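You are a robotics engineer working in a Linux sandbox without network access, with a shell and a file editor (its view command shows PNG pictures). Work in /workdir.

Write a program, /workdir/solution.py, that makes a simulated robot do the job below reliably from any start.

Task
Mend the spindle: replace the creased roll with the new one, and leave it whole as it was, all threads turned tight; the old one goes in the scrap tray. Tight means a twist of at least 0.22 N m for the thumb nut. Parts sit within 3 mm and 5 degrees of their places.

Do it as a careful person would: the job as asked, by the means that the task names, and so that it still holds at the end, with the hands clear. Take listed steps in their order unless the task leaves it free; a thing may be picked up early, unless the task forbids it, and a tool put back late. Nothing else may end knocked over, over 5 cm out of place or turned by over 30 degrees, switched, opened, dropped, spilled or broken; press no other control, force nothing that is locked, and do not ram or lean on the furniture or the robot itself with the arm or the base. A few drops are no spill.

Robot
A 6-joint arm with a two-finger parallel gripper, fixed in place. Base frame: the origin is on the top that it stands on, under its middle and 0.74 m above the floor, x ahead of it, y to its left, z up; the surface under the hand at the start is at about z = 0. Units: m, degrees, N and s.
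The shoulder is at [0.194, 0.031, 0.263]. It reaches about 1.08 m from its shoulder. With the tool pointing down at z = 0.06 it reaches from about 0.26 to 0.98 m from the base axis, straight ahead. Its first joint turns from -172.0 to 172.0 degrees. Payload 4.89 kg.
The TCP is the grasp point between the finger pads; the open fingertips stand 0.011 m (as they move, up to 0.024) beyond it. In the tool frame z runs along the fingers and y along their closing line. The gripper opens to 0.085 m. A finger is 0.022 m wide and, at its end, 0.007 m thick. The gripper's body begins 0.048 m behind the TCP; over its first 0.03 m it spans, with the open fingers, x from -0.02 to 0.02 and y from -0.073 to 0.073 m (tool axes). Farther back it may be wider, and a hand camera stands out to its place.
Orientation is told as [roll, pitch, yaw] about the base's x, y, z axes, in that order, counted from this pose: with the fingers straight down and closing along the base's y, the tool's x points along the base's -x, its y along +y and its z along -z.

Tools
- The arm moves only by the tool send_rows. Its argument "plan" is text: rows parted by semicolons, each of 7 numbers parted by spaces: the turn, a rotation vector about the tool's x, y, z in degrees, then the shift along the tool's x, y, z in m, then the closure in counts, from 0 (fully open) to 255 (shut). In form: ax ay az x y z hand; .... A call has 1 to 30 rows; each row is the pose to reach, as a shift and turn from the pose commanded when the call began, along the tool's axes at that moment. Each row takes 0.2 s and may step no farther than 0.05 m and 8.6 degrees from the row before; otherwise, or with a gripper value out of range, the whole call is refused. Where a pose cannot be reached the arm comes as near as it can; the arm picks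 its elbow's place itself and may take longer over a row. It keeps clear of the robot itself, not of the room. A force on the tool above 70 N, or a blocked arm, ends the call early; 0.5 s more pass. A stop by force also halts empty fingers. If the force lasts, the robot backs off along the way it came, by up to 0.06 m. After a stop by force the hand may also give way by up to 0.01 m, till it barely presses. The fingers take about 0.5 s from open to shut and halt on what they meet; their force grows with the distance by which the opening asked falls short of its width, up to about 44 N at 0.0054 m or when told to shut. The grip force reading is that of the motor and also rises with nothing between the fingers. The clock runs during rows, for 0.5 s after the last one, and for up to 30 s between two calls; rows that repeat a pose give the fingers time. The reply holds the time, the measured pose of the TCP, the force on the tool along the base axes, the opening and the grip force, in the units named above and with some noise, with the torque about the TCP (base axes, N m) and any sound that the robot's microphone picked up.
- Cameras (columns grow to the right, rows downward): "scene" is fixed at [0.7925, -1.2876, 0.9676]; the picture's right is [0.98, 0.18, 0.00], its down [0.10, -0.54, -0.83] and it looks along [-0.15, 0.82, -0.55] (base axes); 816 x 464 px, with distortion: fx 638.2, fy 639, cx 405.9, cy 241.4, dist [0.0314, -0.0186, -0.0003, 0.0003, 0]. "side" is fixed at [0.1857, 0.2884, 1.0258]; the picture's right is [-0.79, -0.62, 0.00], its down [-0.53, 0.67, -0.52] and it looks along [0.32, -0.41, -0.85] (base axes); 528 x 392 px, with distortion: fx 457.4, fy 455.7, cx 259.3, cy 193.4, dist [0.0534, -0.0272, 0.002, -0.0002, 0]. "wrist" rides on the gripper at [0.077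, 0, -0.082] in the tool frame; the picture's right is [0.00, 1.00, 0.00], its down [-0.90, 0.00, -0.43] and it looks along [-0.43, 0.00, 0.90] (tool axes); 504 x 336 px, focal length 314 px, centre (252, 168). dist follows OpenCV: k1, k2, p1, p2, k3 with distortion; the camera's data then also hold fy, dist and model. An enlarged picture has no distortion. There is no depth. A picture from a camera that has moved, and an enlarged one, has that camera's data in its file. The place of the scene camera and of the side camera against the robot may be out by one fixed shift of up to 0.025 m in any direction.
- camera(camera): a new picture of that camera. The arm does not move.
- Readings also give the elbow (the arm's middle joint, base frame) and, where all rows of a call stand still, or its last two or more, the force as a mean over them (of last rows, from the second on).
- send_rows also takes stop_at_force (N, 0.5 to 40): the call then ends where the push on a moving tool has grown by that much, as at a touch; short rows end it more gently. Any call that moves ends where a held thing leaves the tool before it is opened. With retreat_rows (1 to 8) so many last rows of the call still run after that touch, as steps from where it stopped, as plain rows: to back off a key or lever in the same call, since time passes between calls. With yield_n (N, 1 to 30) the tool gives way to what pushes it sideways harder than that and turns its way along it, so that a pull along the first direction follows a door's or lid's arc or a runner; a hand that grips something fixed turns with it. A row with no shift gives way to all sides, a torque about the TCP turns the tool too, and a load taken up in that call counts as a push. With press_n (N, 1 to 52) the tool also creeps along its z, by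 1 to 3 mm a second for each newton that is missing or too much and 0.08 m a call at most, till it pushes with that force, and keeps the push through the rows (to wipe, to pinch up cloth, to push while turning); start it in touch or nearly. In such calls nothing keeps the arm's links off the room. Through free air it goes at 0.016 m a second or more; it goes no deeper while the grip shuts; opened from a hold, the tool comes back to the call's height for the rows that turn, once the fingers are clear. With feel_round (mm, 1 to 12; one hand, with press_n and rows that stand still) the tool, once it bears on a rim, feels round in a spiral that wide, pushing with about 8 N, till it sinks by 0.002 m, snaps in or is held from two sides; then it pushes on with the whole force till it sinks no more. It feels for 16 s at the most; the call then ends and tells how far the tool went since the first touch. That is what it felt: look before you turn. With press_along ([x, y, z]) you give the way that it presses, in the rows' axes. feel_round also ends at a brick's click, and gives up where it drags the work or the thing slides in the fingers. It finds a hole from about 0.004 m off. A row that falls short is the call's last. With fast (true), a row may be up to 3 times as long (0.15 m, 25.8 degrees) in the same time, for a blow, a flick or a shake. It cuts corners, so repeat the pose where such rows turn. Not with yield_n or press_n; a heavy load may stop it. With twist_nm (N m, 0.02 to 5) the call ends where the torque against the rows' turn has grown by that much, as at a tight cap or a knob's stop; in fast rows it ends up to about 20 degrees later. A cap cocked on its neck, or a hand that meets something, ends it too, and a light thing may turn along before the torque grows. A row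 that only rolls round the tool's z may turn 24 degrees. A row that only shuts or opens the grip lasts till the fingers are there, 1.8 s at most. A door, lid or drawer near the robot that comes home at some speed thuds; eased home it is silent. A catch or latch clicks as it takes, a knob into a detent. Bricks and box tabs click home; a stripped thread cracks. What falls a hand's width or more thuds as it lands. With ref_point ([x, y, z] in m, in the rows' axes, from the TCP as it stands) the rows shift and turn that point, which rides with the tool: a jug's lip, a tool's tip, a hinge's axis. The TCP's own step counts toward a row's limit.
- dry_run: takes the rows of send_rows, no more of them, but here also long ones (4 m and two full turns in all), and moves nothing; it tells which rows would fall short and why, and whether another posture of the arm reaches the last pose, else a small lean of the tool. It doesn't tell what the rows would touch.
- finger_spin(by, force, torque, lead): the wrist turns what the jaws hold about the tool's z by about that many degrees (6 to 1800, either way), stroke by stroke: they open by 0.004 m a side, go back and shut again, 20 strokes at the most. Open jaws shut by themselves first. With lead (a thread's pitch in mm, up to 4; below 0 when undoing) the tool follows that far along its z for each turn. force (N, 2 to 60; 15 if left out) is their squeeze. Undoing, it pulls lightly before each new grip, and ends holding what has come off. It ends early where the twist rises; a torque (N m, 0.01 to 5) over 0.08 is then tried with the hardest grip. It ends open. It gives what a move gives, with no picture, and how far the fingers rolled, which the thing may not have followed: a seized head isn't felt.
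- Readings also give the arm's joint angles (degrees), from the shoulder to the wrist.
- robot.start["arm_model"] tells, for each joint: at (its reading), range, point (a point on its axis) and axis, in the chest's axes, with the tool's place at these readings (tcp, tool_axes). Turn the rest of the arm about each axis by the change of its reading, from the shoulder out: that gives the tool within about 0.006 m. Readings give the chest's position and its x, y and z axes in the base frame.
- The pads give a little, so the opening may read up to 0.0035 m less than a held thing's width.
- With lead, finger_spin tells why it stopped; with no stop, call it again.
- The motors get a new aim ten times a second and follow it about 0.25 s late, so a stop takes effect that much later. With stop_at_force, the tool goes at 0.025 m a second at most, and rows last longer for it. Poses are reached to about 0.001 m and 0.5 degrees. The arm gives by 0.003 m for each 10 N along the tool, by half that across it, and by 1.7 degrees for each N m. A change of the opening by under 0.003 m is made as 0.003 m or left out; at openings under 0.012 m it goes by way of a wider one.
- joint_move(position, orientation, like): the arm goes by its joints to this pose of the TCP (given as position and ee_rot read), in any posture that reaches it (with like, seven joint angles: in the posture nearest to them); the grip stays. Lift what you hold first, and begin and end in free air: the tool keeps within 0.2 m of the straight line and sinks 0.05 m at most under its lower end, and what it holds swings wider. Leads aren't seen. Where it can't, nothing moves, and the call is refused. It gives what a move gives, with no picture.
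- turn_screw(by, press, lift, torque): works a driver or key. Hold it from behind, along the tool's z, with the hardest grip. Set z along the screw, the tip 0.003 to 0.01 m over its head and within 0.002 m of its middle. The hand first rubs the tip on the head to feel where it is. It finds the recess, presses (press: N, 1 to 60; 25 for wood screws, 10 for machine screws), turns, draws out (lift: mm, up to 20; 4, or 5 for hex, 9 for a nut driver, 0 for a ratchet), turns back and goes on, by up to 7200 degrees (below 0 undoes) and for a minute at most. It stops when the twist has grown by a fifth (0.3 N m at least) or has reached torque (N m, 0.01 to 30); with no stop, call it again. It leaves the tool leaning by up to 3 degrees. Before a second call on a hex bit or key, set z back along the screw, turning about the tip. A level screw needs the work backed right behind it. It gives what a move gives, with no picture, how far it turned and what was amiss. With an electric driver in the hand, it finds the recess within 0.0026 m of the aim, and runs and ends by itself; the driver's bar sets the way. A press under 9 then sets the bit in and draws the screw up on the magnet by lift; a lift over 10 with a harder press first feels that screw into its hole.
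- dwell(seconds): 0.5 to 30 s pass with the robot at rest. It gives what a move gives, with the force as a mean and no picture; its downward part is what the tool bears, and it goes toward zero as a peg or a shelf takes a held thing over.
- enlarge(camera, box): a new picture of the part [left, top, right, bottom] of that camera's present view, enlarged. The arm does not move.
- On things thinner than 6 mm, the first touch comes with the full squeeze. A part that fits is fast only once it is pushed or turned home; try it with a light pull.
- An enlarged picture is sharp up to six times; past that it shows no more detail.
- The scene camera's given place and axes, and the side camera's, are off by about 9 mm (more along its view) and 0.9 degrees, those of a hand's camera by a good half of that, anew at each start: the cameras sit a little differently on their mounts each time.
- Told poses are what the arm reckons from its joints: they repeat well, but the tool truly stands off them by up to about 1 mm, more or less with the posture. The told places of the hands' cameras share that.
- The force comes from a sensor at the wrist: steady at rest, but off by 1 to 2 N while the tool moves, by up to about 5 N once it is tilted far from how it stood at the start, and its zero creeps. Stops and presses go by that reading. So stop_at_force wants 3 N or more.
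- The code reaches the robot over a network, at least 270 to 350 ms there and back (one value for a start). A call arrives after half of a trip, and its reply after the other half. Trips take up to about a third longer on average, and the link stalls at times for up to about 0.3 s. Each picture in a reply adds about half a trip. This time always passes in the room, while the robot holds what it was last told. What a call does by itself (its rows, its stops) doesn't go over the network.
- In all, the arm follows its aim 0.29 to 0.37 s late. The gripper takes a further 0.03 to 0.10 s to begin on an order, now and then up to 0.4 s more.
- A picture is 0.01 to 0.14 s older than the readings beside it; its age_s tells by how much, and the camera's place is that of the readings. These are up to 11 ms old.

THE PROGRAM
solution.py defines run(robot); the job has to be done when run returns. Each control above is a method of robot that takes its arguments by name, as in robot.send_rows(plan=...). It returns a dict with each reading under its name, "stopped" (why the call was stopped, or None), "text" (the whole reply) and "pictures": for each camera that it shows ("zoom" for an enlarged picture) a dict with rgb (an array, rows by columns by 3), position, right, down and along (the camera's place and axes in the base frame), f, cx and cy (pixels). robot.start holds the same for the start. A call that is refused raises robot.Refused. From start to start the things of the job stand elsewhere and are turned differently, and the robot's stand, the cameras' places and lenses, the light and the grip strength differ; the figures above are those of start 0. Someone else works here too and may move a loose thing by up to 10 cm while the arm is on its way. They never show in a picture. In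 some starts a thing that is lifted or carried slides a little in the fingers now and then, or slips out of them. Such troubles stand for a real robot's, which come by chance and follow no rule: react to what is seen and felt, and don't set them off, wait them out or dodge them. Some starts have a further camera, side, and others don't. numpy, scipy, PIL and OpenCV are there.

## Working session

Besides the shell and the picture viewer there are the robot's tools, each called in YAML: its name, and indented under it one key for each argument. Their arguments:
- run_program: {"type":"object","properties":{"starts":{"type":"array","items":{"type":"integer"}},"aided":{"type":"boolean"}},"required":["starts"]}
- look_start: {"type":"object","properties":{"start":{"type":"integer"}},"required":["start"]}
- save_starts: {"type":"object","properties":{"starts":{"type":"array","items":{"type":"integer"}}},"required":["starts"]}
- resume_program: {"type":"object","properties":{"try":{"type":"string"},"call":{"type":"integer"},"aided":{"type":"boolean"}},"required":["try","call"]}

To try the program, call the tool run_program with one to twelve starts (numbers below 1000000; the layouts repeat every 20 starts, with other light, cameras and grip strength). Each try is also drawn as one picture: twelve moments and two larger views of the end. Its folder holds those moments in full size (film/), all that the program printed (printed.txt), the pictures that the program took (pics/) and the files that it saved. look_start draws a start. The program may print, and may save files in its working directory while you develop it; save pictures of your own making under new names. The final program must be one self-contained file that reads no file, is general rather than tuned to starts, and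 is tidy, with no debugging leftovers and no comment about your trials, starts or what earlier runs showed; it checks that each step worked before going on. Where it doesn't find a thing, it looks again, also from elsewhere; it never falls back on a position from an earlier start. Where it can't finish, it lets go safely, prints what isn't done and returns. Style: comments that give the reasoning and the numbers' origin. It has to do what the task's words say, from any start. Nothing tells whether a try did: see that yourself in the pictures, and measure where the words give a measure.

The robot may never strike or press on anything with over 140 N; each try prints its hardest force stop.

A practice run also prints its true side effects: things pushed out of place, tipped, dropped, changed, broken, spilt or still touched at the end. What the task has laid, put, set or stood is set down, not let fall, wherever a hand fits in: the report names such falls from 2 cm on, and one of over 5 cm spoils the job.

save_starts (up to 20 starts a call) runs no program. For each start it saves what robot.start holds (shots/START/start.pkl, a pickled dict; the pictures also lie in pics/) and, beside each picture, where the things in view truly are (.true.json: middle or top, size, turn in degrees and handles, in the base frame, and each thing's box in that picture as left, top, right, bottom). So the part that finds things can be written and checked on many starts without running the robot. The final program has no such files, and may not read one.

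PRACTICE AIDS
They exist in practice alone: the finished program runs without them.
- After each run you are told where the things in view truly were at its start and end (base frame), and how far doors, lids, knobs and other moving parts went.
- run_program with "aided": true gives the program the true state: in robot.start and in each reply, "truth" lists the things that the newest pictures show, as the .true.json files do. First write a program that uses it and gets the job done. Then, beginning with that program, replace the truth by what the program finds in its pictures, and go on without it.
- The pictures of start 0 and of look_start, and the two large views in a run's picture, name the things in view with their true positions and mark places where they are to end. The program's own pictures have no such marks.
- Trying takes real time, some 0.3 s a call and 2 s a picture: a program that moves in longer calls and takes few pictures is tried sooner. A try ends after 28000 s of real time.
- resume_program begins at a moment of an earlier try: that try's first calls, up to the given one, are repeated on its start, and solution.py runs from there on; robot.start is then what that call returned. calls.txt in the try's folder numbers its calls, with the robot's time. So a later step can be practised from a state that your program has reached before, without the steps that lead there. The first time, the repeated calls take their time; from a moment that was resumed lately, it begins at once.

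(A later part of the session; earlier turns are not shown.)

```bash
cd /workdir; cat dev/c_see.py
```

```text
# ---------------------------------------------------------------------------------------------
# Pictures
# ---------------------------------------------------------------------------------------------

def tints(rgb):
    """log(R/G), log(G/B) and log G: a colour cast or a shadow only shifts these."""
    log = np.log(rgb + 4.0)
    return log[..., 0] - log[..., 1], log[..., 1] - log[..., 2], log[..., 1]


def wood_colour(picture):
    """The table's colour, which fills most of a picture and serves as its white balance."""
    rgb = cv2.blur(picture["rgb"].astype(np.float32), (5, 5))[::3, ::3].reshape(-1, 3)
    red, yellow, light = tints(rgb)
    fair = (light > np.log(60)) & (rgb[:, 0] < 250)
    wood = fair & (red > 0.03) & (red < 0.32) & (yellow > 0.05) & (yellow < 0.38)
    for _ in range(4):
        if not wood.any():
            return np.median(rgb, axis=0)
        colour = np.median(rgb[wood], axis=0)
        middle = np.median(red[wood]), np.median(yellow[wood])
        wood = fair & (np.hypot(red - middle[0], yellow - middle[1]) < 0.05)
    return colour


class View:
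    """A picture with its camera. `mount` corrects the told camera: a shift and a turn (rad)."""

    def __init__(self, picture, wood=None, mount=(0,) * 6):
        self.picture = picture
        self.rgb = picture["rgb"].astype(np.float32)
        self.seen = np.ones(self.rgb.shape[:2], np.float32)
        told = np.column_stack([picture["right"], picture["down"], picture["along"]])
        self.told = Rotation.from_matrix(told).as_matrix()
        self.remount(np.asarray(mount, float))
        self.colours = self.classify(wood_colour(picture) if wood is None else wood)

    def remount(self, mount):
        self.eye = np.asarray(self.picture["position"]) + self.told @ mount[:3]
        self.axes = self.told @ Rotation.from_rotvec(mount[3:]).as_matrix()

    def classify(self, wood):
        """Colour masks. Against the wood, the flanges are redder and yellower by 0.45 each,
        the tray is less so by 0.15 and 0.18, and the nut has a third of its brightness."""
        rgb = cv2.GaussianBlur(self.rgb, (0, 0), 1.0)
        red, yellow, light = (a - b for a, b in zip(tints(rgb), tints(wood)))
        glare = rgb[..., 0] > 246      # overexposed wood loses its red first
        masks = {
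            "orange": (red > 0.2) & (yellow > 0.15) & (red + yellow > 0.45) & (light > -0.85),
            "black": (light < -0.7) & (red + yellow < -0.05),
            "grey": (red + yellow < -0.17) & (light > -1.0) & ~glare,
            "wood": ((np.abs(red) < 0.06) & (np.abs(yellow) < 0.08) & (light > -0.7)
                     | glare & (yellow < 0.1)),
        }
        return {name: mask.astype(np.float32) for name, mask in masks.items()}

    def project(self, points):
        """Pixel indices of points in the base frame."""
        local = (np.asarray(points, float) - self.eye) @ self.axes
        depth = np.maximum(local[..., 2], 1e-4)
        x, y = local[..., 0] / depth, local[..., 1] / depth
        if "dist" in self.picture:
            k1, k2, p1, p2, k3 = self.picture["dist"]
            x, y = np.clip(x, -1.2, 1.2), np.clip(y, -1.2, 1.2)    # keep the polynomial tame
            r2 = x * x + y * y
            gain = 1 + r2 * (k1 + r2 * (k2 + r2 * k3))
            x, y = (x * gain + 2 * p1 * x * y + p2 * (r2 + 2 * x * x),
                    y * gain + 2 * p2 * x * y + p1 * (r2 + 2 * y * y))
        f = self.picture["f"]
        return np.stack([self.picture["cx"] - 0.5 + f * x,
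                         self.picture["cy"] - 0.5 + self.picture.get("fy", f) * y], axis=-1)

    def pixel_size(self, point):
        return float(np.linalg.norm(point - self.eye)) / self.picture["f"]

    def share(self, colour, middle, radius):
        """How much of the seen part of a level disc has a colour."""
        grid = level_grid(middle, radius, radius / 20)
        pixels = self.project(grid)
        seen = sample(self.seen, pixels) * (np.linalg.norm(grid - middle, axis=2) <= radius)
        return float((sample(self.colours[colour], pixels) * seen).sum() / max(seen.sum(), 1.0))

    def hide(self, points):
        """Marks what lies behind the convex body with these corners as not seen."""
        pixels = np.clip(self.project(points), -2e4, 2e4).astype(np.int32)
        cv2.fillConvexPoly(self.seen, cv2.convexHull(pixels), 0.0)

    def hide_fingers(self, arm):
        tip, inside = fingertip(arm.opening), arm.opening / 2
        # Sections of a finger: distance from its tip, half its width, its thickness.
        sections = ((-0.001, 0.012, 0.010), (0.015, 0.013, 0.018), (0.060, 0.022, 0.050))
        for side in (-1, 1):
            corners = np.array([(x, side * y, tip - back) for back, half, thick in sections
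                                for x in (-half, half) for y in (inside - 0.0005, inside + thick)])
            self.hide(arm.position + corners @ arm.axes.T)


def sample(image, pixels):
    pixels = np.clip(pixels, -9, 9999).astype(np.float32)
    return cv2.remap(image, pixels[..., 0], pixels[..., 1], cv2.INTER_LINEAR)


def level_grid(middle, half, cell):
    """Points of a level square; rows run along y, columns along x."""
    steps = np.arange(-int(half / cell), int(half / cell) + 1) * cell
    x, y = np.meshgrid(middle[0] + steps, middle[1] + steps)
    return np.dstack([x, y, np.full_like(x, middle[2])])


def mean_over(kernel, image, seen):
    """The mean of the seen part of an image under a kernel, and how much of it is seen."""
    kernel = (kernel / np.abs(kernel).sum()).astype(np.float32)
    share = cv2.filter2D(seen, -1, np.abs(kernel), borderType=cv2.BORDER_CONSTANT)
    total = cv2.filter2D(image * seen, -1, kernel, borderType=cv2.BORDER_CONSTANT)
    return total / np.maximum(share, 0.05), share


def peaks(score, grid, least):
    """(score, place) of the local maxima over `least`, best first."""
    tops = (score >= cv2.dilate(score, np.ones((15, 15), np.uint8))) & (score > least)
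    found = [(float(score[i, j]), grid[i, j]) for i, j in zip(*np.nonzero(tops))]
    return sorted(found, key=lambda peak: -peak[0])[:12]


def spot(view, shape, foot, half, least=0.3):
    """Where an upright part may stand within `half` of a foot position: (score, foot), best first.

    The picture is redrawn as the part's face would look from straight above. The score is the
    share of the face's rims that have an edge along them, times the share of right colours.
    """
    middle = foot + UP * shape.face
    cell = max(view.pixel_size(middle), shape.radius / 40, half / 350)
    grid = level_grid(middle, half + shape.radius + 0.02, cell)
    pixels = view.project(grid)
    seen = cv2.erode((sample(view.seen, pixels) > 0.99).astype(np.float32), np.ones((3, 3)))
    local = level_grid(np.zeros(3), shape.radius + 0.022, cell)
    radius, angle = np.hypot(local[..., 0], local[..., 1]), np.arctan2(local[..., 1], local[..., 0])

    score = np.ones_like(seen)
    for band in shape.bands:
        ring = (radius >= band.inner - cell / 4) & (radius <= band.outer + cell / 4)
        share, visible = mean_over(ring, sample(view.colours[band.colour], pixels), seen)
        score *= (share if band.wanted else 1 - share) * (visible > 0.55)

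    rims = [rim.radius for rim in shape.rims if rim.top == shape.face]
    if rims:
        blur = 0.6 * cell / view.pixel_size(middle)
        flat = sample(cv2.GaussianBlur(view.rgb, (0, 0), blur), pixels)
        gx, gy = (cv2.Sobel(flat, -1, dx, 1 - dx) / 8 for dx in (1, 0))
        # Doubled edge angles ignore which side is brighter; 3 grey levels a cell are grain.
        strength = (gx * gx + gy * gy).sum(axis=2) + 3 * 3.0 ** 2
        rings = sum(np.exp(-((radius - r) / cell) ** 2) / r for r in rims)
        along = 0
        for field, wave in (((gx * gx - gy * gy).sum(axis=2), np.cos(2 * angle)),
                            ((2 * gx * gy).sum(axis=2), np.sin(2 * angle))):
            along = along + (2 / np.pi) * mean_over(rings * wave, field / strength, seen)[0]
        score *= np.clip(along, 0, 1)
    return [(value, place - UP * shape.face) for value, place in peaks(score, grid, least)
            if np.abs(place - middle).max() <= half]


def spot_lump(view, shape, foot, half):
    """Like spot, for a part that may lie anyhow: something of its size with wood all round."""
    size = 1.15 * shape.radius
    lump = replace(shape, radius=size, face=shape.radius, rims=(),
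                   bands=(Band(0, size, "wood", False), Band(size, size + 0.015, "wood", True)))
    return spot(view, lump, foot, half, least=0.45)


def spot_tray(view, place, half, least=0.5):
    """Where the tray may be: (score, middle, yaw), best first. It is a grey square on wood."""
    cell = 0.004
    grid = level_grid(at(place, TRAY_RIM / 2), half + 0.16, cell)
    pixels = view.project(grid)
    seen = (sample(view.seen, pixels) > 0.99).astype(np.float32)
    grey, wood = (sample(view.colours[name], pixels) for name in ("grey", "wood"))
    local = level_grid(np.zeros(3), 0.17, cell)
    yaws = np.arange(0.0, 90.0, 6.0)
    scores = []
    for yaw in yaws:
        out = np.maximum(np.abs(local @ turned(yaw, [1, 0, 0])),
                         np.abs(local @ turned(yaw, [0, 1, 0])))
        # Only the outer part of the floor counts: a roll may stand in the middle.
        inside, visible = mean_over((out < TRAY_HALF) & (out > 0.045), grey, seen)
        around, _ = mean_over((out > TRAY_HALF) & (out < TRAY_HALF + 0.03), wood, seen)
        scores.append(inside * around * (visible > 0.5))
    best = np.max(scores, axis=0)
    turn = np.dstack([grid[..., :2], yaws[np.argmax(scores, axis=0)]])
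    return [(value, at(found, TRAY_FLOOR), found[2]) for value, found in peaks(best, turn, least)
            if apart(found, place) <= half]


@dataclass
class Body:
    """A part's pose: its foot, and its axes as columns."""
    shape: Shape
    foot: np.ndarray
    axes: np.ndarray

    def shifted(self, change, frame):
        """After a shift and a turn (rad) about its face's middle, both along `frame`."""
        axes = Rotation.from_rotvec(frame @ change[3:]).as_matrix() @ self.axes
        face = self.foot + self.shape.face * self.axes[:, 2] + frame @ change[:3]
        return Body(self.shape, face - self.shape.face * axes[:, 2], axes)

    @property
    def tilt(self):
        return float(np.degrees(np.arccos(np.clip(self.axes[2, 2], -1, 1))))

    @property
    def middle(self):
        return self.foot + self.shape.height / 2 * self.axes[:, 2]

    def outline(self, eye):
        """Points of its outline as seen from `eye`, and their directions, in its own axes.

        A rim is outline where just one of its wall and its end faces the eye; the wall is where
        it turns away from the eye.
        """
        angle = np.linspace(0, 2 * np.pi, 90, endpoint=False)
        eye = self.axes.T @ (eye - self.foot)
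        points, directions = [], []
        for rim in self.shape.solid if self.tilt > 45 else self.shape.rims:
            radius = rim.radius + rim.lobes * np.cos(6 * angle)
            ring = np.column_stack([radius * np.cos(angle), radius * np.sin(angle), 0 * angle])
            along = np.roll(ring, -1, axis=0) - np.roll(ring, 1, axis=0)
            facing = ((eye - ring) * np.cross(along, UP)).sum(axis=1) > 0
            for z, end_facing in ((rim.top, eye[2] > rim.top), (rim.bottom, eye[2] < rim.bottom)):
                points.append(ring[facing != end_facing] + z * UP)
                directions.append(along[facing != end_facing])
            if self.tilt > 45:
                for z in np.arange(rim.bottom, rim.top, rim.radius / 15)[1:]:
                    points.append(ring[facing != np.roll(facing, 1)] + z * UP)
                    directions.append(np.tile(0.01 * UP, (len(points[-1]), 1)))
        return np.vstack(points), np.vstack(directions)

    def seen_from(self, origin, axes):
        """The same pose in another frame."""
        return Body(self.shape, axes.T @ (self.foot - origin), axes.T @ self.axes)

    def place(self, points):
        return self.foot + points @ self.axes.T


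def upright(shape, foot, spin=0.0):
    return Body(shape, np.array(foot, float),
                Rotation.from_euler("z", spin, degrees=True).as_matrix())


def find_edges(view, image, body, reach):
    """For each rim point, the strongest edge within `reach` (m) across the rim.

    Returns the points that have one, the edges' pixels and normals, and the count of points seen.
    """
    points, directions = body.outline(view.eye)
    pixels = view.project(body.place(points))
    along = view.project(body.place(points + 0.01 * directions)) - pixels
    normals = along[:, ::-1] * [1, -1] / np.linalg.norm(along, axis=1, keepdims=True)
    span = max(1.5, reach / view.pixel_size(body.foot + UP * body.shape.face))
    steps = np.arange(-span - 1, span + 1.01, 0.5)
    lines = pixels[:, None] + normals[:, None] * steps[:, None]
    profiles = np.atleast_3d(sample(image, lines))
    slope = np.linalg.norm(profiles[:, 2:] - profiles[:, :-2], axis=2)
    best = slope[:, 1:-1].argmax(axis=1) + 1
    before, peak, after = (slope[np.arange(len(best)), best + k] for k in (-1, 0, 1))
    offset = steps[best + 1] + 0.25 * (before - after) / np.minimum(before + after - 2 * peak, -1e-6)
    seen = sample(view.seen, lines).min(axis=1) > 0.99
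    good = seen & (peak >= before) & (peak >= after) & (peak > 3)
    return points[good], (pixels + normals * offset[:, None])[good], normals[good], seen.sum()


Fit = namedtuple("Fit", "bodies mount support")
LEVEL = np.array([0.02, 0.02, 0, 0, 0, 0.3])    # slack of a part that stands at a known height
ON_ROD = np.array([0.0003, 0.0003, 0.01, 0, 0, 0.3])    # and of one at some height on the rod
MOUNT_SLACK = np.repeat([0.01, 0.015], 3)       # twice the wrist camera's stated error


def fit(views, bodies, slack, reaches, frame=np.eye(3), mount=None):
    """Moves the bodies until their rims lie on the pictures' edges.

    `slack` is how far each may plausibly shift and turn along `frame` (0 holds it). With `mount`,
    the camera's mounting is fitted too. `support` is the share of the seen rim points that end
    within 0.35 mm or 0.7 px of an edge.
    """
    images = [cv2.GaussianBlur(view.rgb, (0, 0), float(np.clip(view.picture["f"] / 600, 0.8, 1.6)))
              for view in views]
    slack = np.concatenate([MOUNT_SLACK * (mount is not None), np.tile(slack, len(bodies))])
    values = np.zeros_like(slack)
    if mount is not None:
        values[:6] = mount
    free = np.flatnonzero(slack)

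    def posed(values):
        if mount is not None:
            for view in views:
                view.remount(values[:6])
        return [body.shifted(change, frame)
                for body, change in zip(bodies, values[6:].reshape(-1, 6))]

    def misses(values):
        moved = posed(values)
        return np.concatenate([
            ((view.project(moved[k].place(points)) - pixels) * normals).sum(axis=1) / unit
            for view, k, unit, points, pixels, normals, _ in edges])

    for reach in reaches:
        edges = []
        for k, body in enumerate(posed(values)):
            for view, image in zip(views, images):
                unit = max(0.7, 0.00035 / view.pixel_size(body.foot + UP * body.shape.face))
                edges.append((view, k, unit, *find_edges(view, image, body, reach)))
        for _ in range(3):     # Gauss-Newton, with Cauchy weights against hidden and false edges
            miss = misses(values)
            weight = 1 / (1 + (miss / max(0.6, reach / 0.002)) ** 2)
            slopes = np.column_stack([(misses(values + 1e-3 * slack * axis) - miss) / 1e-3
                                      for axis in np.eye(len(slack))[free]])
            step = np.linalg.solve(slopes.T @ (weight[:, None] * slopes) + np.eye(len(free)),
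                                   -slopes.T @ (weight * miss) - values[free] / slack[free])
            values[free] += step * slack[free]
    support = (np.abs(misses(values)) < 1).sum() / max(30, sum(edge[-1] for edge in edges))
    return Fit(posed(values), values[:6], float(support))


def measure(view, shape, foot, slack=LEVEL):
    """The exact pose of an upright part that was spotted at `foot`, and its support."""
    spins = (0, 20, 40) if shape is NUT else (0,)     # its lobes repeat every 60 degrees
    slack = slack * [1, 1, 1, 1, 1, shape is NUT]
    reaches = (0.0015, 0.001, 0.001) if shape is ROLL else (0.003, 0.002, 0.001, 0.001)
    best = max((fit([view], [upright(shape, foot, spin)], slack, reaches) for spin in spins),
               key=lambda result: result.support)
    return best.bodies[0], best.support




def measure_fallen(views, shape, foot):
    """The best of the other ways in which a part may rest over `foot`, and its support."""
    reach = 0.002 + 0.1 * shape.radius
    fits = []
    for tilt, height in shape.falls:
        for heading in range(0, 360, 15):
            # Spun by 30 degrees, a lying nut rests on two lobes.
            axes = Rotation.from_euler("zyz", [30, tilt, heading], degrees=True).as_matrix()
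            body = Body(shape, at(foot, height) - shape.height / 2 * axes[:, 2], axes)
            fits.append(fit(views, [body], LEVEL, (reach, reach, 0.002, 0.001)))
    best = max(fits, key=lambda result: result.support)
    return best.bodies[0], best.support


def fit_spindle(views, place):
    """Fits the whole spindle's flange and nut and the camera's mounting to views from all sides.

    A first guess makes the middles that were spotted in the single views agree; the rims then
    refine it. None if the views do not show a spindle.
    """
    marks = []
    for view in views:
        for shape in (FLANGE, NUT):
            for _, foot in spot(view, shape, at(place, shape.seat), 0.035, least=0.15)[:1]:
                marks.append((view, shape.seat + shape.face, view.project(foot + UP * shape.face)))

    def misses(values):
        for view in views:
            view.remount(values[:6])
        return np.concatenate([values[:6] / MOUNT_SLACK] + [
            (view.project(at(values[6:], z)) - pixel) / 2 for view, z, pixel in marks])
    rough = least_squares(misses, np.r_[np.zeros(6), place[:2]], loss="soft_l1", x_scale=0.01).x
    flange = fit(views, [upright(FLANGE, at(rough[6:], FLANGE.seat))], LEVEL * [1, 1, 0, 0, 0, 0],
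                 (0.004, 0.003, 0.002, 0.0015), mount=rough[:6])
    nut, _ = measure(views[-1], NUT, at(flange.bodies[0].foot, NUT.seat))
    exact = fit(views, [flange.bodies[0], nut], LEVEL, (0.002, 0.0015, 0.001, 0.001),
                mount=flange.mount)
    return exact if exact.support > 0.4 else None
```

```bash
cd /workdir; cat dev/d_job.py
```

```text
# ---------------------------------------------------------------------------------------------
# The job
# ---------------------------------------------------------------------------------------------

# Balls (x, y, z, radius in the tool's axes) that wrap the hand above its fingers: knuckles, body,
# wrist and camera.
HAND = np.array([(0, 0.05, -0.055, 0.027), (0, -0.05, -0.055, 0.027), (0, 0, -0.09, 0.05),
                 (0, 0, -0.15, 0.075), (0, 0, -0.22, 0.06),
                 (0.085, 0.02, -0.095, 0.032), (0.085, -0.02, -0.095, 0.032)])
WRIST_RADIUS = 0.06
TABLE = (np.zeros(3), 2.0, 0.0)      # as an obstacle
GAP = 0.009          # between each pad and a part that the fingers come down around
SEATED = 0.002       # a touch this near to the expected height is the seat
SAG = 0.022          # air left under a carried part, which may slide down in the fingers
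TRIES = 5            # for each step that can be tried again
MAP_HALF, MAP_CELL = 0.75, 0.01


@dataclass
class Thing:
    name: str
    shape: Shape
    foot: np.ndarray = None     # where it was last seen or put
    twist: float = 0.0          # how far the hand has turned it since the start


class Job:
    def __init__(self, robot):
        self.robot = robot
        self.arm = Arm(robot)
        self.mount = np.zeros(6)    # the wrist camera's mounting error
        self.wood = None            # the table's colour in that camera
        self.axis = None            # of the spindle, on the table
        self.tray = None
        self.tray_yaw = 0.0
        self.bare = None            # maps: distance to anything that is not bare table,
        self.room = None            # and to anything that is not one of the job's things
        self.nut = Thing("thumb nut", NUT)
        self.sleeve = Thing("brake sleeve", SLEEVE)
        self.flange = Thing("upper flange", FLANGE)
        self.old = Thing("creased roll", ROLL)
        self.new = Thing("new roll", ROLL)
        self.things = [self.nut, self.sleeve, self.flange, self.old, self.new]
        self.blocked = []           # (place, radius, top) where something was in the way
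        self.torque = 0.0           # the last twist read at the nut
        self.held = None
        self.hold = None            # the held part's pose in the tool's axes
        self.steps = [              # still to do: the thing, how it is taken, put and checked
            ("take off the thumb nut", self.nut, self.take_nut, self.park, self.parked),
            ("take off the brake sleeve", self.sleeve, self.pick, self.park, self.parked),
            ("take off the upper flange", self.flange, self.pick, self.park, self.parked),
            ("scrap the creased roll", self.old, self.take_old, self.scrap, self.scrapped),
            ("put on the new roll", self.new, self.pick, self.stack, self.seated),
            ("put on the upper flange", self.flange, self.pick, self.stack, self.seated),
            ("put on the brake sleeve", self.sleeve, self.pick, self.stack, self.seated),
            ("screw the thumb nut tight", self.nut, self.take_nut, self.screw_on, self.fastened)]

    # --- looking ---

    def look(self, box=None):
        """A picture of the wrist camera, or an enlarged part of its view."""
        if box is None:
            picture = self.robot.camera(camera="wrist")["pictures"]["wrist"]
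        else:
            picture = self.robot.enlarge(camera="wrist", box=box)["pictures"]["zoom"]
        view = View(picture, self.wood, self.mount)
        view.hide_fingers(self.arm)
        return view

    def close_up(self, view, shape, foot):
        """The part of a fresh view that shows a part, enlarged if that gains anything."""
        middle = foot + UP * shape.face
        half = (shape.radius + 0.014) / view.pixel_size(middle)
        size = np.array(view.rgb.shape[1::-1])
        if 3 * half > size[1]:
            return view
        middle = np.clip(view.project(middle), half, size - half)
        return self.look([int(v) for v in (*(middle - half), *(middle + half))])

    def look_down_on(self, place, z):
        """A view from the height z with the place near the picture's middle, over the fingers."""
        yaw = bearing(place)
        back = min(0.25 * z - 0.04, apart(place, (0, 0)) - 0.33)
        position = at(place, z) - turned(yaw, [back, 0, 0])
        position[:2] *= min(1.0, 0.8 / apart(position, (0, 0)))     # stay well within reach
        self.arm.travel(position, yaw)
        return self.look()

    def find_spindle(self):
        """Finds the upper flange roughly, then exactly. Returns the views taken."""
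        for place in self.spindle_guesses():
            view = self.look_down_on(place, 0.42)
            found = spot(view, FLANGE, at(place, FLANGE.seat), 0.09, least=0.15)
            if found:
                self.wood = wood_colour(view.picture)
                views = self.calibrate(found[0][1])
                if views:
                    return [view] + views
        raise Unfinished("the spindle was not found")

    def spindle_guesses(self):
        """Places to try: from the fixed cameras, then from a sweep with the wrist camera."""
        anywhere = at((0, 0), FLANGE.seat), 0.95, 0.2
        for name, picture in self.robot.start["pictures"].items():
            for _, place in spot(View(picture), FLANGE, *anywhere)[:2]:
                yield place
        ahead = bearing(self.arm.position)
        for turn in (0, 35, -35, 70, -70):
            if abs(ahead + turn) <= 90:
                self.arm.travel(turned(ahead + turn, [0.4, 0, 0.48]), ahead + turn, over=0.42)
                scene = self.robot.camera(camera="scene")["pictures"]["scene"]
                for view in (self.look(), View(scene)):
                    for _, place in spot(view, FLANGE, *anywhere)[:2]:
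                        yield place

    def calibrate(self, place):
        """Fits the spindle's axis and the wrist camera's mounting together.

        The told camera is some 5 mm off, and the bores leave 0.5 mm. Seen from three sides and
        two heights, flange and nut fit one place only with the right mounting.
        """
        views = []
        for turn, ahead, left, z in ((-100, -0.05, 0.06, 0.36), (-100, 0, 0, 0.27),
                                     (100, -0.05, -0.06, 0.36), (100, 0, 0, 0.27),
                                     (0, 0.025, 0, 0.27), (0, 0, 0, 0.27)):
            yaw = bearing(place) + turn
            self.arm.travel(at(place, z) + turned(yaw, [ahead, left, 0]), yaw, over=0.27)
            views.append(self.look())
        exact = fit_spindle(views, place)
        if exact is None:
            return None
        self.mount = exact.mount
        self.axis = at(exact.bodies[1].foot, 0.0)     # the nut is true to the rod; the rest has play
        for thing in (self.nut, self.sleeve, self.flange, self.old):
            thing.foot = at(self.axis, thing.shape.seat)
        return views

    def survey(self, views):
        """Looks over the table for the new roll, the tray and bare places."""
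        for view in views:
            view.remount(self.mount)
        stands = ((0.36, -25), (0.62, -22), (0.66, 8), (0.45, 30), (0.72, 30), (0.72, -50), (0.4, -60))
        for count, (reach, turn) in enumerate(stands, 1):
            yaw = bearing(self.axis) + turn
            self.arm.travel(turned(yaw, [reach, 0, 0.42]), yaw)
            views.append(self.look())
            if count >= 3:
                rolls = [found for view in views for found in self.sightings(view, self.new)]
                trays = [found for view in views for found in self.tray_sightings(view, self.axis, 0.65)]
                if rolls and trays:
                    break
        else:
            raise Unfinished(f"the {'scrap tray' if rolls else 'new roll'} was not found")
        self.new.foot = max(rolls, key=lambda found: found[0])[1]
        _, self.tray, self.tray_yaw = max(trays, key=lambda found: found[0])
        self.map_table(views)

    def map_table(self, views):
        """A spot is bare if any view shows wood there. What is neither bare nor one of the job's
        things (leaflet, robot stand, floor) is taken to be as tall as the leaflet."""
        grid = level_grid(self.axis, MAP_HALF, MAP_CELL)
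        bare = np.zeros(grid.shape[:2], bool)
        for view in views:
            bare |= sample(view.colours["wood"] * view.seen, view.project(grid)) > 0.6
        known = bare.copy()
        for place, radius, _ in self.obstacles():
            known |= np.linalg.norm(grid[..., :2] - place[:2], axis=2) < radius + 0.04

        def distances(free):
            free = cv2.medianBlur(free.astype(np.uint8), 3)
            return cv2.distanceTransform(free, cv2.DIST_L2, 5) * MAP_CELL
        self.bare, self.room = distances(bare), distances(known)

    def on_map(self, chart, points):
        cells = (points[None, :, :2] - self.axis[:2]) / MAP_CELL + (len(chart) - 1) / 2
        return sample(chart, cells)[0]

    def obstacles(self, but=None):
        """(place, radius, top) of upright cylinders around the job's things."""
        found = [(self.axis, PLATE_RADIUS, 0.012), (self.axis, FLANGE.radius, 0.06),
                 (self.axis, ROD_RADIUS, ROD_TOP), (self.tray, 1.35 * TRAY_HALF, TRAY_RIM)]
        return found + [(thing.foot, thing.shape.radius, thing.foot[2] + thing.shape.height)
                        for thing in self.things if thing is not but and thing is not self.held]

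    def on_spindle(self, thing):
        return apart(thing.foot, self.axis) < 0.035

    def in_tray(self, place, margin=0.0):
        local = turned(-self.tray_yaw, place - self.tray)
        return np.abs(local[:2]).max() < TRAY_HALF - margin

    def sightings(self, view, thing, half=0.6):
        """Where a view shows the thing standing on the table, without its look-alikes: the lower
        flange for the upper one, and each roll for the other."""
        middle = self.axis if thing.foot is None else thing.foot
        twins = [other.foot for other in self.things
                 if other is not thing and other.shape is thing.shape and other.foot is not None]
        return [(score, foot) for score, foot in spot(view, thing.shape, at(middle, 0.0), half)
                if apart(foot, self.axis) > 0.06 + thing.shape.radius
                and all(apart(foot, twin) > 0.08 for twin in twins)]

    @staticmethod
    def tray_sightings(view, place, half):
        """The robot's own stand is a grey square too, so nothing near the base counts."""
        return [found for found in spot_tray(view, place, half) if apart(found[1], (0, 0)) > 0.35]

    def search(self, place):
        """Views of a place, then of the table round it, as long as they are asked for."""
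        yield self.look_down_on(place, TRAVEL_Z)
        for turn in (90, 270, 180, 0):
            yield self.look_down_on(place + turned(bearing(place) + turn, [0.16, 0, 0]), 0.36)

    def find(self, thing):
        """Looks for a thing on the table, starting where it last was."""
        for count, view in enumerate(self.search(thing.foot)):
            found = self.sightings(view, thing, 0.35 if count else 0.16)
            if found:
                thing.foot = found[0][1]
                return view
        raise Unfinished(f"the {thing.name} was not found standing on the table")

    def find_tray(self):
        for view in self.search(self.tray):
            found = self.tray_sightings(view, self.tray, 0.2)
            if found:
                _, self.tray, self.tray_yaw = found[0]
                return
        raise Unfinished("the scrap tray was not found")

    def sight(self, thing):
        """Measures a thing under the hand; None if it is not where it was expected."""
        view = self.look()
        found = spot(view, thing.shape, thing.foot, 0.012, least=0.2)
        if not found:
            return None
        foot = found[0][1]
        body, support = measure(self.close_up(view, thing.shape, foot), thing.shape, foot)
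        return body if support > 0.35 else None

    # --- handling ---

    def crowding(self, thing, position, yaw, lean):
        """0 if hand and wrist have 4 cm of air all round at a pose, 1 for each ball that touches.

        The force sensor feels nothing above the hand, so a wrist that would touch is ruled out.
        """
        axes = hand_axes(yaw, lean)
        finger = thing.shape.width / 2 + GAP + 0.004
        hand = np.vstack([HAND] + [(0, side * y, z, radius) for side in (-1, 1) for y, z, radius
                                   in ((finger, 0.012, 0.012), (finger + 0.006, -0.015, 0.017))])
        wrist = self.arm.wrist(position, axes)
        middles = np.vstack([wrist, position + hand[:, :3] @ axes.T])
        radii = np.r_[[WRIST_RADIUS] * len(wrist), hand[:, 3]]
        gaps = np.array([np.maximum(np.linalg.norm(middles[:, :2] - place[:2], axis=1) - radius,
                                    middles[:, 2] - top) - radii
                         for place, radius, top in self.obstacles(but=thing) + [TABLE]])
        if gaps[:, :len(wrist)].min() < 0:
            return np.inf
        # What the map does not know is mostly mere floor, so it never counts as more than a touch.
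        unknown = np.maximum(self.on_map(self.room, middles), middles[:, 2] - LEAFLET_TOP) - radii
        gaps = np.vstack([gaps[:-1], np.maximum(unknown, 0)])
        return float((np.maximum(0, 1 - gaps / 0.04) ** 3).sum())

    def roomiest(self, thing, poses, wanted):
        """Of poses (position, yaw, lean) within reach, the least crowded; among equals, the one
        whose yaw is nearest to `wanted`."""
        costs = [self.crowding(thing, *pose) + 0.002 * abs(pose[1] - wanted) for pose in poses]
        for k in np.argsort(costs):
            position, yaw, lean = poses[k]
            if np.isfinite(costs[k]) and all(self.arm.reaches(at(position, z), yaw, lean)
                                             for z in (position[2], TRAVEL_Z + 0.05)):
                return poses[k]
        raise Unfinished(f"the arm has no room at a place of the {thing.name}")

    def best_yaw(self, thing, foot, wanted):
        """The yaw at which to hold a part that stands at `foot`. The last joint turns by 175
        degrees either way from the arm's own bearing, of which 140 are used."""
        wanted = nearest_angle(wanted, bearing(foot))
        poses = [(foot + turned(yaw, thing.shape.grip), yaw, thing.shape.lean)
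                 for yaw in wanted + np.arange(-300, 301, 10) if abs(yaw - bearing(foot)) < 140]
        return self.roomiest(thing, poses, wanted)[1]

    def pick(self, thing):
        """Grips a thing, and measures how it sits in the fingers."""
        shape, arm = thing.shape, self.arm
        for _ in range(TRIES):
            if not self.on_spindle(thing):
                self.find(thing)
            yaw = self.best_yaw(thing, thing.foot, bearing(self.axis) + thing.twist)
            arm.open(shape.width + 2 * GAP)
            grip = thing.foot + turned(yaw, shape.grip)
            arm.travel(at(grip, TRAVEL_Z), yaw, shape.lean)
            # The last look is from close by, so that little time passes before the grip.
            if not arm.feel(self.height_over(thing), 4):
                body = self.sight(thing)
                if body is not None and self.grip(thing, body, yaw):
                    return
            arm.feel(TRAVEL_Z, 10)
            if self.on_spindle(thing):
                self.locate(thing)
        raise Unfinished(f"the {thing.name} could not be gripped")

    def height_over(self, thing):
        """A height of the TCP at which the fingers are clear of a thing, and of the rod."""
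        z = thing.foot[2] + thing.shape.grip[2] + 0.06
        return max(z, ROD_TOP + 0.05) if self.on_spindle(thing) else z

    def grip(self, thing, body, yaw):
        """Goes down round a measured part and shuts; False if it is not then held as meant."""
        shape, arm = thing.shape, self.arm
        thing.foot = body.foot
        goal = body.foot + turned(yaw, shape.grip)
        arm.settle(at(goal, arm.position[2]), yaw, shape.lean)
        if arm.feel(goal[2], 4, step=0.004):
            return False
        arm.settle(goal, yaw, shape.lean)
        arm.shut()
        self.hold = body.seen_from(arm.position, arm.axes)
        if (abs(arm.opening - shape.width) < 0.003 and self.check_hold()
                and apart(self.held_body().foot, body.foot) < 0.004):
            self.held, arm.held_width = thing, shape.width
            thing.twist -= arm.angles[2]
            return True
        arm.open(shape.width + 2 * GAP)
        return False

    def held_body(self):
        return Body(self.hold.shape, self.arm.position + self.arm.axes @ self.hold.foot,
                    self.arm.axes @ self.hold.axes)

    def check_hold(self):
        """Measures the held part anew; False if it is not seen in the fingers.

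        Between the pads it can slide along the tool's x and z and swing about the closing line.
        """
        arm, body = self.arm, self.held_body()
        view = self.close_up(self.look(), body.shape, body.foot)
        slack = np.array([0.005, 0.001, 0.005, 0.015, 0.05, 0.3 * (body.shape is NUT)])

        def tried(x, z, swing):
            start = body.shifted(np.array([x, 0, z, 0, np.radians(swing), 0]), arm.axes)
            return fit([view], [start], slack, (0.002, 0.0015, 0.001, 0.001), frame=arm.axes)
        best = tried(0, 0, 0)
        if best.support < 0.6:
            slides = np.arange(-2, 3) * 0.004
            slid = max((tried(x, z, swing) for x in slides for z in slides + 0.004
                        for swing in (-8, 0, 8)), key=lambda result: result.support)
            if slid.support > best.support + 0.15:     # among so many, some fit a little by chance
                best = slid
        if best.support > 0.4:
            self.hold = best.bodies[0].seen_from(arm.position, arm.axes)
        return best.support > 0.4

    def pose_for(self, foot, yaw):
        """(position, yaw, lean) of the hand that has the held part upright at `foot`."""
        x, _, z = self.hold.axes[:, 2]
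        lean = float(np.degrees(np.arctan2(-x, -z)))
        return foot - hand_axes(yaw, lean) @ self.hold.foot, yaw, lean

    def carry(self, goal, yaw):
        """Brings the held part's foot to a point, and there trims it for how it now sits in the
        fingers. False if it is not seen in them.

        A small part that falls from high up may bounce off the table, so the way is made in one
        go, and the looking is done at its end, close over the table or the rod.
        """
        arm, foot = self.arm, self.held_body().foot
        over = arm.position[2] - foot[2]
        if apart(foot, self.axis) < 0.035 and foot[2] < ROD_TOP and arm.feel(ROD_TOP + over, 20):
            raise Unfinished(f"the {self.held.name} sticks on the rod")
        tall = self.on_map(self.room, np.linspace(foot, goal, 20)).min() < 0.1
        arm.travel(*self.pose_for(goal, yaw), over=over + SAG + (LEAFLET_TOP if tall else ROD_TOP))
        seen = self.check_hold()
        arm.settle(*self.pose_for(goal, yaw))
        return seen

    def lower(self, z, slow_from):
        """Lowers the held part until it touches; returns how far its foot then is over z."""
        arm = self.arm
        over = arm.position[2] - self.held_body().foot[2]
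        if arm.position[2] < slow_from + over + 0.01 or not arm.feel(slow_from + over, 5):
            arm.feel(z - 0.006 + over, 5, step=0.002)
        if abs(self.held_body().foot[2] - z) > SEATED:
            self.check_hold()
        return self.held_body().foot[2] - z

    def let_go(self, z):
        """Opens the fingers round the part, which stands at the height z, and rises clear."""
        thing, arm = self.held, self.arm
        thing.foot = at(self.held_body().foot, z)
        thing.twist += arm.angles[2]
        self.held = None
        arm.open(thing.shape.width + 2 * GAP)
        arm.feel(self.height_over(thing), 8)

    def parking_place(self, thing):
        """A bare place near the spindle, with room for the hand and for the other parts."""
        places = level_grid(self.axis, 0.45, MAP_CELL).reshape(-1, 3)
        gap = self.on_map(self.bare, places)
        for place, radius, _ in self.obstacles(but=thing) + self.blocked:
            gap = np.minimum(gap, np.linalg.norm(places[:, :2] - place[:2], axis=1) - radius)
        gap -= thing.shape.radius
        reach = np.linalg.norm(places, axis=1)
        merit = (np.minimum(gap, 0.1) + 0.5 * np.minimum(self.on_map(self.room, places), 0.2)
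                 - 0.2 * np.linalg.norm(places - self.axis, axis=1))
        merit[(reach < 0.36) | (reach > 0.78) | (gap < 0.03)] = -np.inf
        if not np.isfinite(merit.max()):
            raise Unfinished(f"there is no bare place for the {thing.name}")
        best = np.argsort(-merit)[:300]
        costs = [0.05 * self.crowding(thing, places[k] + turned(bearing(places[k]), thing.shape.grip),
                                      bearing(places[k]), thing.shape.lean) - merit[k] for k in best]
        return places[best[np.argmin(costs)]]

    def still_bare(self, place):
        """Whether the scene camera shows that nothing has come near a place since the start."""
        view = View(self.robot.camera(camera="scene")["pictures"]["scene"])
        view.seen = View(self.robot.start["pictures"]["scene"]).colours["wood"]
        return view.share("wood", place, 0.11) > 0.85

    def park(self, thing):
        """Sets the held part down on bare table. Where something may have been put in the way,
        it goes down by feel from over a roll's height; a place that proves taken is given up."""
        for _ in range(TRIES):
            place = self.parking_place(thing)
            yaw = self.best_yaw(thing, place, bearing(self.axis))
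            self.carry(at(place, SAG if self.still_bare(place) else SAG + ROLL.height), yaw)
            if self.lower(0.0, SAG) < 0.015:     # the lowest of the loose things is 0.021 high
                self.let_go(0.0)
                return
            self.blocked.append((place, 0.08, ROLL.height))
        raise Unfinished(f"no free place was found for the {thing.name}")

    def take_old(self, thing):
        """A held roll blocks the camera's view, so the tray is looked at first."""
        self.find_tray()
        self.pick(thing)

    def scrap(self, thing):
        """Stands the held roll in the tray. If it meets the rim, the tray has been moved, and
        the roll waits on the table while the tray is looked for."""
        yaw = self.best_yaw(thing, self.tray, bearing(self.tray))
        self.carry(at(self.tray, TRAY_RIM + SAG), yaw)
        if self.lower(TRAY_FLOOR, TRAY_RIM + SAG) < 0.015:
            self.let_go(TRAY_FLOOR)
        else:
            self.blocked.append((self.tray, 0.22, TRAY_RIM))
            self.park(thing)

    def thread(self, thing, seat):
        """Lowers the held part over the rod to the height `seat`. If it will not go there, it is
        parked for a fresh grip, and False is returned.

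        The 13 mm bores have 0.5 mm of play where the rod widens to 12 mm, less than the arm's
        error, so a part that catches there, or on a spigot, is felt round until it sinks.
        """
        arm = self.arm
        yaw = self.best_yaw(thing, at(self.axis, seat), -thing.twist)
        for _ in range(3):
            if not self.carry(at(self.axis, ROD_TOP + 0.008), yaw):
                break
            left = self.lower(seat, 0.055 if thing.shape is ROLL else ROD_TOP)
            for _ in range(3):
                if left < SEATED or apart(self.held_body().foot, self.axis) > 0.004:
                    break
                arm.stand(3, press_n=8, feel_round=3, press_along=(arm.axes.T @ -UP).tolist())
                left = self.lower(seat, ROD_TOP)
            if abs(left) < SEATED:
                return True
        self.park(thing)
        return False

    def stack(self, thing):
        if self.thread(thing, thing.shape.seat):
            self.let_go(thing.shape.seat)

    # --- the nut ---

    def take_nut(self, nut):
        """Grips the nut and, if it is on the spindle, turns it off its thread."""
        arm = self.arm
        self.pick(nut)
        if not self.on_spindle(nut):
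            return
        arm.held_width = None
        for _ in range(6):      # a call makes about two of the six turns
            arm.note(self.robot.finger_spin(by=-1080, force=40, lead=-PITCH_MM))
            if abs(arm.opening - NUT.width) < 0.003:    # it ends shut only on a nut that is off
                arm.held_width = NUT.width
                return
        raise Lost

    def screw_on(self, nut):
        arm = self.arm
        if not self.thread(nut, NUT_START):
            return
        self.held, arm.held_width = None, None
        nut.foot = at(self.axis, NUT.seat)
        for _ in range(5):
            if arm.note(self.robot.finger_spin(by=1080, force=20, lead=PITCH_MM, torque=TORQUE)):
                break
        # To make sure, it is turned on in small steps until the wrist reads the twist.
        zero = arm.state["ft_torque"][2]
        arm.shut()
        for _ in range(30):
            arm.send([(arm.position, tool_axes(arm.angles - [0, 0, 1]))] * 2)
            self.torque = arm.state["ft_torque"][2] - zero
            if self.torque > (TIGHT + TORQUE) / 2:
                break
        arm.open(NUT.width + 2 * GAP)
        arm.feel(self.height_over(nut), 8)

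    # --- checks ---

    def locate(self, thing):
        """Looks for a thing at every height on the rod, then on the table."""
        arm, shape = self.arm, thing.shape
        arm.travel(at(self.axis, ROD_TOP + 0.06), bearing(self.axis), over=ROD_TOP + 0.06)
        view = self.look()
        found = [hit for z in np.arange(shape.seat, min(shape.seat + 0.09, ROD_TOP + 0.002), 0.003)
                 for hit in spot(view, shape, at(self.axis, z), 0.005, least=0.2)]
        if found:
            foot = at(self.axis, max(found, key=lambda hit: hit[0])[1][2])
            body, support = measure(self.close_up(view, shape, foot), shape, foot, ON_ROD)
            if support > 0.35:
                thing.foot = body.foot
                return
        thing.foot = at(self.axis, 0.0)
        self.find(thing)

    def parked(self, thing):
        return not self.on_spindle(thing)

    def scrapped(self, thing):
        """Whether a roll is seen in the tray: there is no wood round its foot."""
        if self.on_spindle(thing):
            return False
        view = self.find(thing)
        view.hide(upright(ROLL, thing.foot).hull())
        return self.in_tray(thing.foot) and view.share("wood", thing.foot, ROLL.radius + 0.02) < 0.4

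    def seated(self, thing):
        """Whether a thing is seen at its place in the stack, within the task's 3 mm."""
        if self.on_spindle(thing):
            self.locate(thing)
        return np.linalg.norm(thing.foot - at(self.axis, thing.shape.seat)) < 0.0028

    def fastened(self, nut):
        return self.seated(nut) and self.torque > TIGHT

    # --- the steps ---

    def recover(self, thing):
        """After a part has left the fingers: rises clear and sees where it has come to rest."""
        arm = self.arm
        thing.foot = at(self.held_body().foot, 0.0)
        thing.twist += arm.angles[2]
        self.held = None
        arm.open(thing.shape.width + 2 * GAP)
        arm.feel(max(TRAVEL_Z, arm.position[2]), 10)
        if apart(thing.foot, self.axis) < 0.08:
            self.locate(thing)
        else:
            self.find(thing)

    def bring(self, thing, take, put, arrived):
        """Takes and puts a thing until it is seen to have arrived."""
        for _ in range(TRIES):
            try:
                take(thing)
                put(thing)
            except Lost:
                self.recover(thing)
            if arrived(thing):
                return
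        raise Unfinished(f"the {thing.name} could not be brought to its place")

    def mend(self):
        self.survey(self.find_spindle())
        while self.steps:
            self.bring(*self.steps[0][1:])
            self.steps.pop(0)

    def withdraw(self):
        """Sets down what is still held, on the table if it can, and takes the hand away."""
        arm = self.arm
        if self.held is not None:
            with suppress(Unfinished, Lost, self.robot.Refused):
                self.park(self.held)
        if self.held is not None:
            arm.held_width = None
            arm.feel(arm.position[2] - self.held_body().foot[2], 5)
            arm.open(self.held.shape.width + 2 * GAP)
        arm.feel(max(0.38, arm.position[2]), 10)


def run(robot):
    job = Job(robot)
    try:
        job.mend()
    except (Unfinished, robot.Refused) as trouble:
        print(f"Stopped: {trouble}. Not done: {'; '.join(step[0] for step in job.steps)}.")
    else:
        print(f"The spindle is mended; the thumb nut took {job.torque:.2f} N m.")
    with suppress(robot.Refused):
        job.withdraw()
```

```bash
cd /workdir; cat dev/hook.py; echo ------; cat dev/x2.py; echo ------; cat dev/t3.py; echo -----; cat dev/cam.py; echo ----; cat dev/L; cat dev/T; ls runs/022_start46 runs/022_start46/pics | head -60
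```

```text
# ---- practice-only logging ----
import traceback
_run=run
class Spy:
    def __init__(s,robot):
        s._r=robot; s.start=robot.start; s.Refused=robot.Refused; s.truth={}; s.n=0; s.job=None; s.log=open("log.txt","w"); s.prev={}; s.rel=None; s.sup=0; s.picking=""; s.t0=0; s.last=robot.start
        s.keep(robot.start)
    def keep(s,r):
        for t in r.get("truth") or []: s.truth[t["name"]]=t
        s.now={t["name"] for t in r.get("truth") or []}
    def say(s,*a): print(f"[{s.n}]",*a,file=s.log,flush=True)
    def __getattr__(s,name):
        def call(**kw):
            r=getattr(s._r,name)(**kw); s.n+=1; s.keep(r)
            if "position" in r:
                s.last=r
                opts={k:v for k,v in kw.items() if k!="plan"}
                known=("clock","position","ee_rot","ft_","opening","gripper_force","joint","elbow","chest","mean force","stopped")
                extra=[l for l in r["text"].split("\n") if not l.startswith(known)]
                s.say("  .",name,opts or "","t",r["clock"],r["position"],r["ee_rot"],"F",r["ft_force"],"T",r["ft_torque"],"op",r["opening"],("STOP "+r["stopped"][:90]) if r["stopped"] else "",extra or "")
                if any("heard" in l for l in extra): s.say("HEARD",extra)
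                if r["stopped"] and "as much as was asked" not in r["stopped"]: s.say("STOP",r["stopped"][:150])
            j=s.job
            for k in s.now:
                t=s.truth[k]; c=np.array(t.get("centre",t.get("top")))
                if j and j.held is not None and j.held.name==k:
                    if "position" in r:
                        rel=np.r_[tool_axes(r["ee_rot"]).T@(c-r["position"])*1e3,t["tilt"]]
                        if s.rel is not None and s.rel[0]==k and np.abs(rel-s.rel[1]).max()>1.9: s.say("SLID",k,np.round(s.rel[1],1),"->",np.round(rel,1),"z",c[2],"t",r["clock"],"held since",s.t0)
                        if s.rel is None or s.rel[0]!=k: s.t0=r["clock"]
                        s.rel=(k,rel)
                    s.prev.pop(k,None)
                else:
                    if s.rel is not None and s.rel[0]==k: s.rel=None
                    if k in s.prev and np.linalg.norm(c-s.prev[k])>0.0045: s.say("MOVED",k,s.prev[k],"->",c,"tilt",t.get("tilt"),"hand",s.last["position"]); s.prev[k]=c
                    s.prev.setdefault(k,c)
            return r
        return call
def run(robot):
    spy=Spy(robot)
    def tf(name):
        t=spy.truth.get(name)
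        return None if t is None else np.array(t.get("centre",t.get("top")))
    def err(name,foot,h):
        c=tf(name)
        return "" if c is None else f"err {np.round((foot+UP*h/2-c)*1e3,1)} tilt {spy.truth[name].get('tilt')} yaw {spy.truth[name].get('yaw')}"
    def wrap(name,after=None):
        f=getattr(Job,name,None)
        if f is None: return
        def g(self,*a,**k):
            spy.job=self
            if name=="pick": spy.picking=a[0].name
            if name=="check_hold": spy.sup=0
            if after is None: spy.say(name,*[getattr(x,"name","") for x in a])
            try: out=f(self,*a,**k)
            except Exception as e:
                spy.say("EXC in",name,repr(e)); raise
            if after: spy.say(name,after(self,out,*a))
            return out
        setattr(Job,name,g)
    def hold(j,o,*a):
        b=j.held_body(); nm=j.held.name if j.held else spy.picking
        h=j.hold; x,_,z=h.axes[:,2]
        return f"hold {np.round(h.foot*1e3,1)} lean {np.degrees(np.arctan2(-x,-z)):.1f} {o} sup {spy.sup:.2f} "+err(nm,b.foot+(b.axes[:,2]-UP)*b.shape.height/2,b.shape.height)
    for n in ("pick","park","scrap","stack","take_nut","screw_on","find","find_tray","recover","check_stack","stand_up"): wrap(n)
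    wrap("calibrate",lambda j,o,*a:f"{np.round(j.mount*1e3,1)} {j.axis} "+(err('thumb nut',j.nut.foot,0.024) if o else 'FAILED'))
    wrap("survey",lambda j,o,*a:f"tray {np.round(j.tray,3)} {j.tray_yaw} true {tf('film scrap')} roll "+err('new roll',j.new.foot,0.12))
    wrap("sight",lambda j,o,t,*a:t.name+" "+("NONE" if o is None else err(t.name,o.foot,t.shape.height)))
    wrap("check_hold",hold)
    wrap("fastened",lambda j,o,*a:f"{o} torque {j.torque:.2f}")
    wrap("still_bare",lambda j,o,*a:f"{o}")
    wrap("locate",lambda j,o,t,*a:f"{t.name} {np.round(t.foot,4)} "+err(t.name,t.foot,t.shape.height))
    wrap("seated",lambda j,o,t,*a:f"{t.name} {o}")
    wrap("scrapped",lambda j,o,t,*a:f"{t.name} {o}")
    wrap("lower",lambda j,o,*a:f"{a} -> {o:.4f} "+hold(j,None))
    wrap("best_yaw",lambda j,o,t,f,w,*a:f"{t.name} {np.round(f,3)} wanted {w:.0f} -> {o:.0f}")
    f0=fit
    def fit2(*a,**k):
        r=f0(*a,**k); spy.sup=max(getattr(spy,"sup",0),r.support); return r
    _run.__globals__["fit"]=fit2
    try: _run(spy)
    except Exception: spy.say(traceback.format_exc()); print(traceback.format_exc().strip().split("\n")[-1])
------

def job_from_truth(robot,axis,tray,tray_yaw,mount):
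    spy=Spy(robot); j=Job(spy); spy.job=j; arm=j.arm
    j.axis=at(axis,0); j.tray=at(tray,0.004); j.tray_yaw=tray_yaw; j.mount=np.array(mount)/1e3
    arm.open(0.06)
    views=[]
    for reach,turn in ((0.36,-25),(0.62,-22),(0.66,8),(0.3,-45),(0.5,-45),(0.3,10)):
        yaw=bearing(j.axis)+turn; arm.travel(turned(yaw,[reach,0,0.42]),yaw); views.append(j.look())
    j.wood=wood_colour(views[0].picture)
    for t in j.things:
        c=spy.truth[t.name]["centre"]; t.foot=np.array(c)-UP*t.shape.height/2
    j.map_table(views)
    return spy,j,arm
def topple(spy,j,name,yaw,l1=-60,l2=30,yaw2=None,drop=0):
    arm=j.arm; c=np.array(spy.truth[name]["centre"]); z=hand_axes(yaw,l1)[:,2]
    T=at(c,max(0.013,c[2]-0.004)); P=T-0.0237*z
    arm.open(0.058); arm.travel(at(P,0.1),yaw,l1); arm.feel(P[2],4); arm.shut(); w=arm.opening
    yaw2=yaw if yaw2 is None else yaw2
    arm.travel(at(T,0.05)-0.0237*hand_axes(yaw2,l2)[:,2],yaw2,l2,over=0.1)
    if not drop: arm.feel(0.015,4,0.002)
    arm.open(0.058); arm.feel(0.1,8)
    j.look_down_on(c,0.31); t=spy.truth[name]; print(name,"w",w,t["centre"],t["yaw"],t["tilt"],"pic",spy.n)
    c=np.array(t["centre"])
    for d in (0,90):
        arm.travel(at(c,0.09),bearing(c)+d,over=0.09); v=j.look(); j.close_up(v,NUT,at(c,0))
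def run(robot):
    spy,j,arm=job_from_truth(robot,(0.5944,-0.1835),(0.947,-0.209),-9,[2.9,-6,6.2,8,2.5,0.5])
    topple(spy,j,"brake sleeve",-50)
    topple(spy,j,"thumb nut",-50)
    topple(spy,j,"thumb nut",-50)
------
import sys,glob,re; sys.path.insert(0,'dev')
from cam import load,truth
from full import *
class A: pass
def view(f,wood=None,opening=0.085):
    p=load(f); v=View(p,wood)
    a=A(); a.opening=opening
    told=np.column_stack([p["right"],p["down"],p["along"]])
    a.axes=told@np.array([[0,1,0],[-0.9,0,-0.43],[-0.43,0,0.9]]); a.position=np.array(p["position"])-a.axes@[0.077,0,-0.082]
    v.hide_fingers(a); return v
if __name__=="__main__":
  for run in sorted(glob.glob('runs/01[26]_start*')):
    T=np.array(truth(int(run.split('start')[1])%20)['thumb nut']['centre'])
    al=sorted(glob.glob(f'{run}/pics/*_wrist.png'))
    for k in ((1,8,15) if run.endswith('46') else (1,)):
        fs=al[k:k+7]
        v=view(fs[0]); wood=wood_colour(v.picture)
        found=spot(v,FLANGE,at(T,0.129),0.09,least=0.15); place=found[0][1]
        e=fit_spindle([view(f,wood) for f in fs[1:]],place)
        print(run[5:],round(found[0][0],2),None if e is None else (np.round(e.mount*1e3,1),round(e.support,2),np.round((e.bodies[1].foot-T)[:2]*1e3,1)))
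-----
import numpy as np, cv2, pickle, json
def project(pic,P):
    d=np.asarray(P,float)-pic["position"]
    z=d@np.asarray(pic["along"]); x=d@np.asarray(pic["right"])/z; y=d@np.asarray(pic["down"])/z
    if "dist" in pic:
        k1,k2,p1,p2,k3=pic["dist"]; r2=x*x+y*y; g=1+r2*(k1+r2*(k2+r2*k3))
        x,y=x*g+2*p1*x*y+p2*(r2+2*x*x), y*g+p1*(r2+2*y*y)+2*p2*x*y
    return np.stack([pic["cx"]+pic["f"]*x, pic["cy"]+pic.get("fy",pic["f"])*y],-1)
def load(f):
    p=json.load(open(f[:-4]+".json")); p={k:(np.array(v) if isinstance(v,list) else v) for k,v in p.items()}
    p["rgb"]=cv2.imread(f)[...,::-1].copy(); return p
def start(s): return pickle.load(open(f'/workdir/shots/{s}/start.pkl','rb'))
def truth(s):
    o={}
    for c in ['scene','side','wrist']:
        try:
            for t in json.load(open(f'/workdir/shots/{s}/pics/000_{c}.true.json'))['things']: o[t['name']]=t
        except FileNotFoundError: pass
    return o
----
#!/bin/sh
# L run : the summary lines of a run's log
grep -v '^\[[0-9]*\]   \.' /workdir/runs/$1/log.txt | grep '^\[' | cut -c1-190
#!/bin/sh
# T runs... : only the troubles of each run
for r in "$@"; do echo "== $r"; grep -v '^\[[0-9]*\]   \.' /workdir/runs/$r/log.txt | grep -E 'SLID|MOVED|HEARD|STOP|EXC|NONE|False|FAILED|fastened|sup 0\.[0-5]' | grep -v -E 'come off its|twist at the wrist|MOVED thumb nut.* 0\.2[012].*-> .* 0\.2[012]|it sank and' | cut -c1-170; echo "   feel_round: $(grep -c feel_round /workdir/runs/$r/log.txt)"; done
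runs/022_start46:
calls.txt
film
film.png
log.txt
pics
printed.txt
solution.py

runs/022_start46/pics:
105_wrist.json
105_wrist.png
107_wrist.json
107_wrist.png
109_wrist.json
109_wrist.png
112_wrist.json
112_wrist.png
114_wrist.json
114_wrist.png
116_wrist.json
116_wrist.png
127_wrist.json
127_wrist.png
129_wrist.json
129_wrist.png
130_zoom.json
130_zoom.png
133_wrist.json
133_wrist.png
134_zoom.json
134_zoom.png
145_wrist.json
145_wrist.png
147_wrist.json
147_wrist.png
148_zoom.json
148_zoom.png
150_wrist.json
150_wrist.png
151_zoom.json
151_zoom.png
162_wrist.json
162_wrist.png
165_wrist.json
165_wrist.png
166_zoom.json
166_zoom.png
168_wrist.json
168_wrist.png
169_zoom.json
169_zoom.png
```

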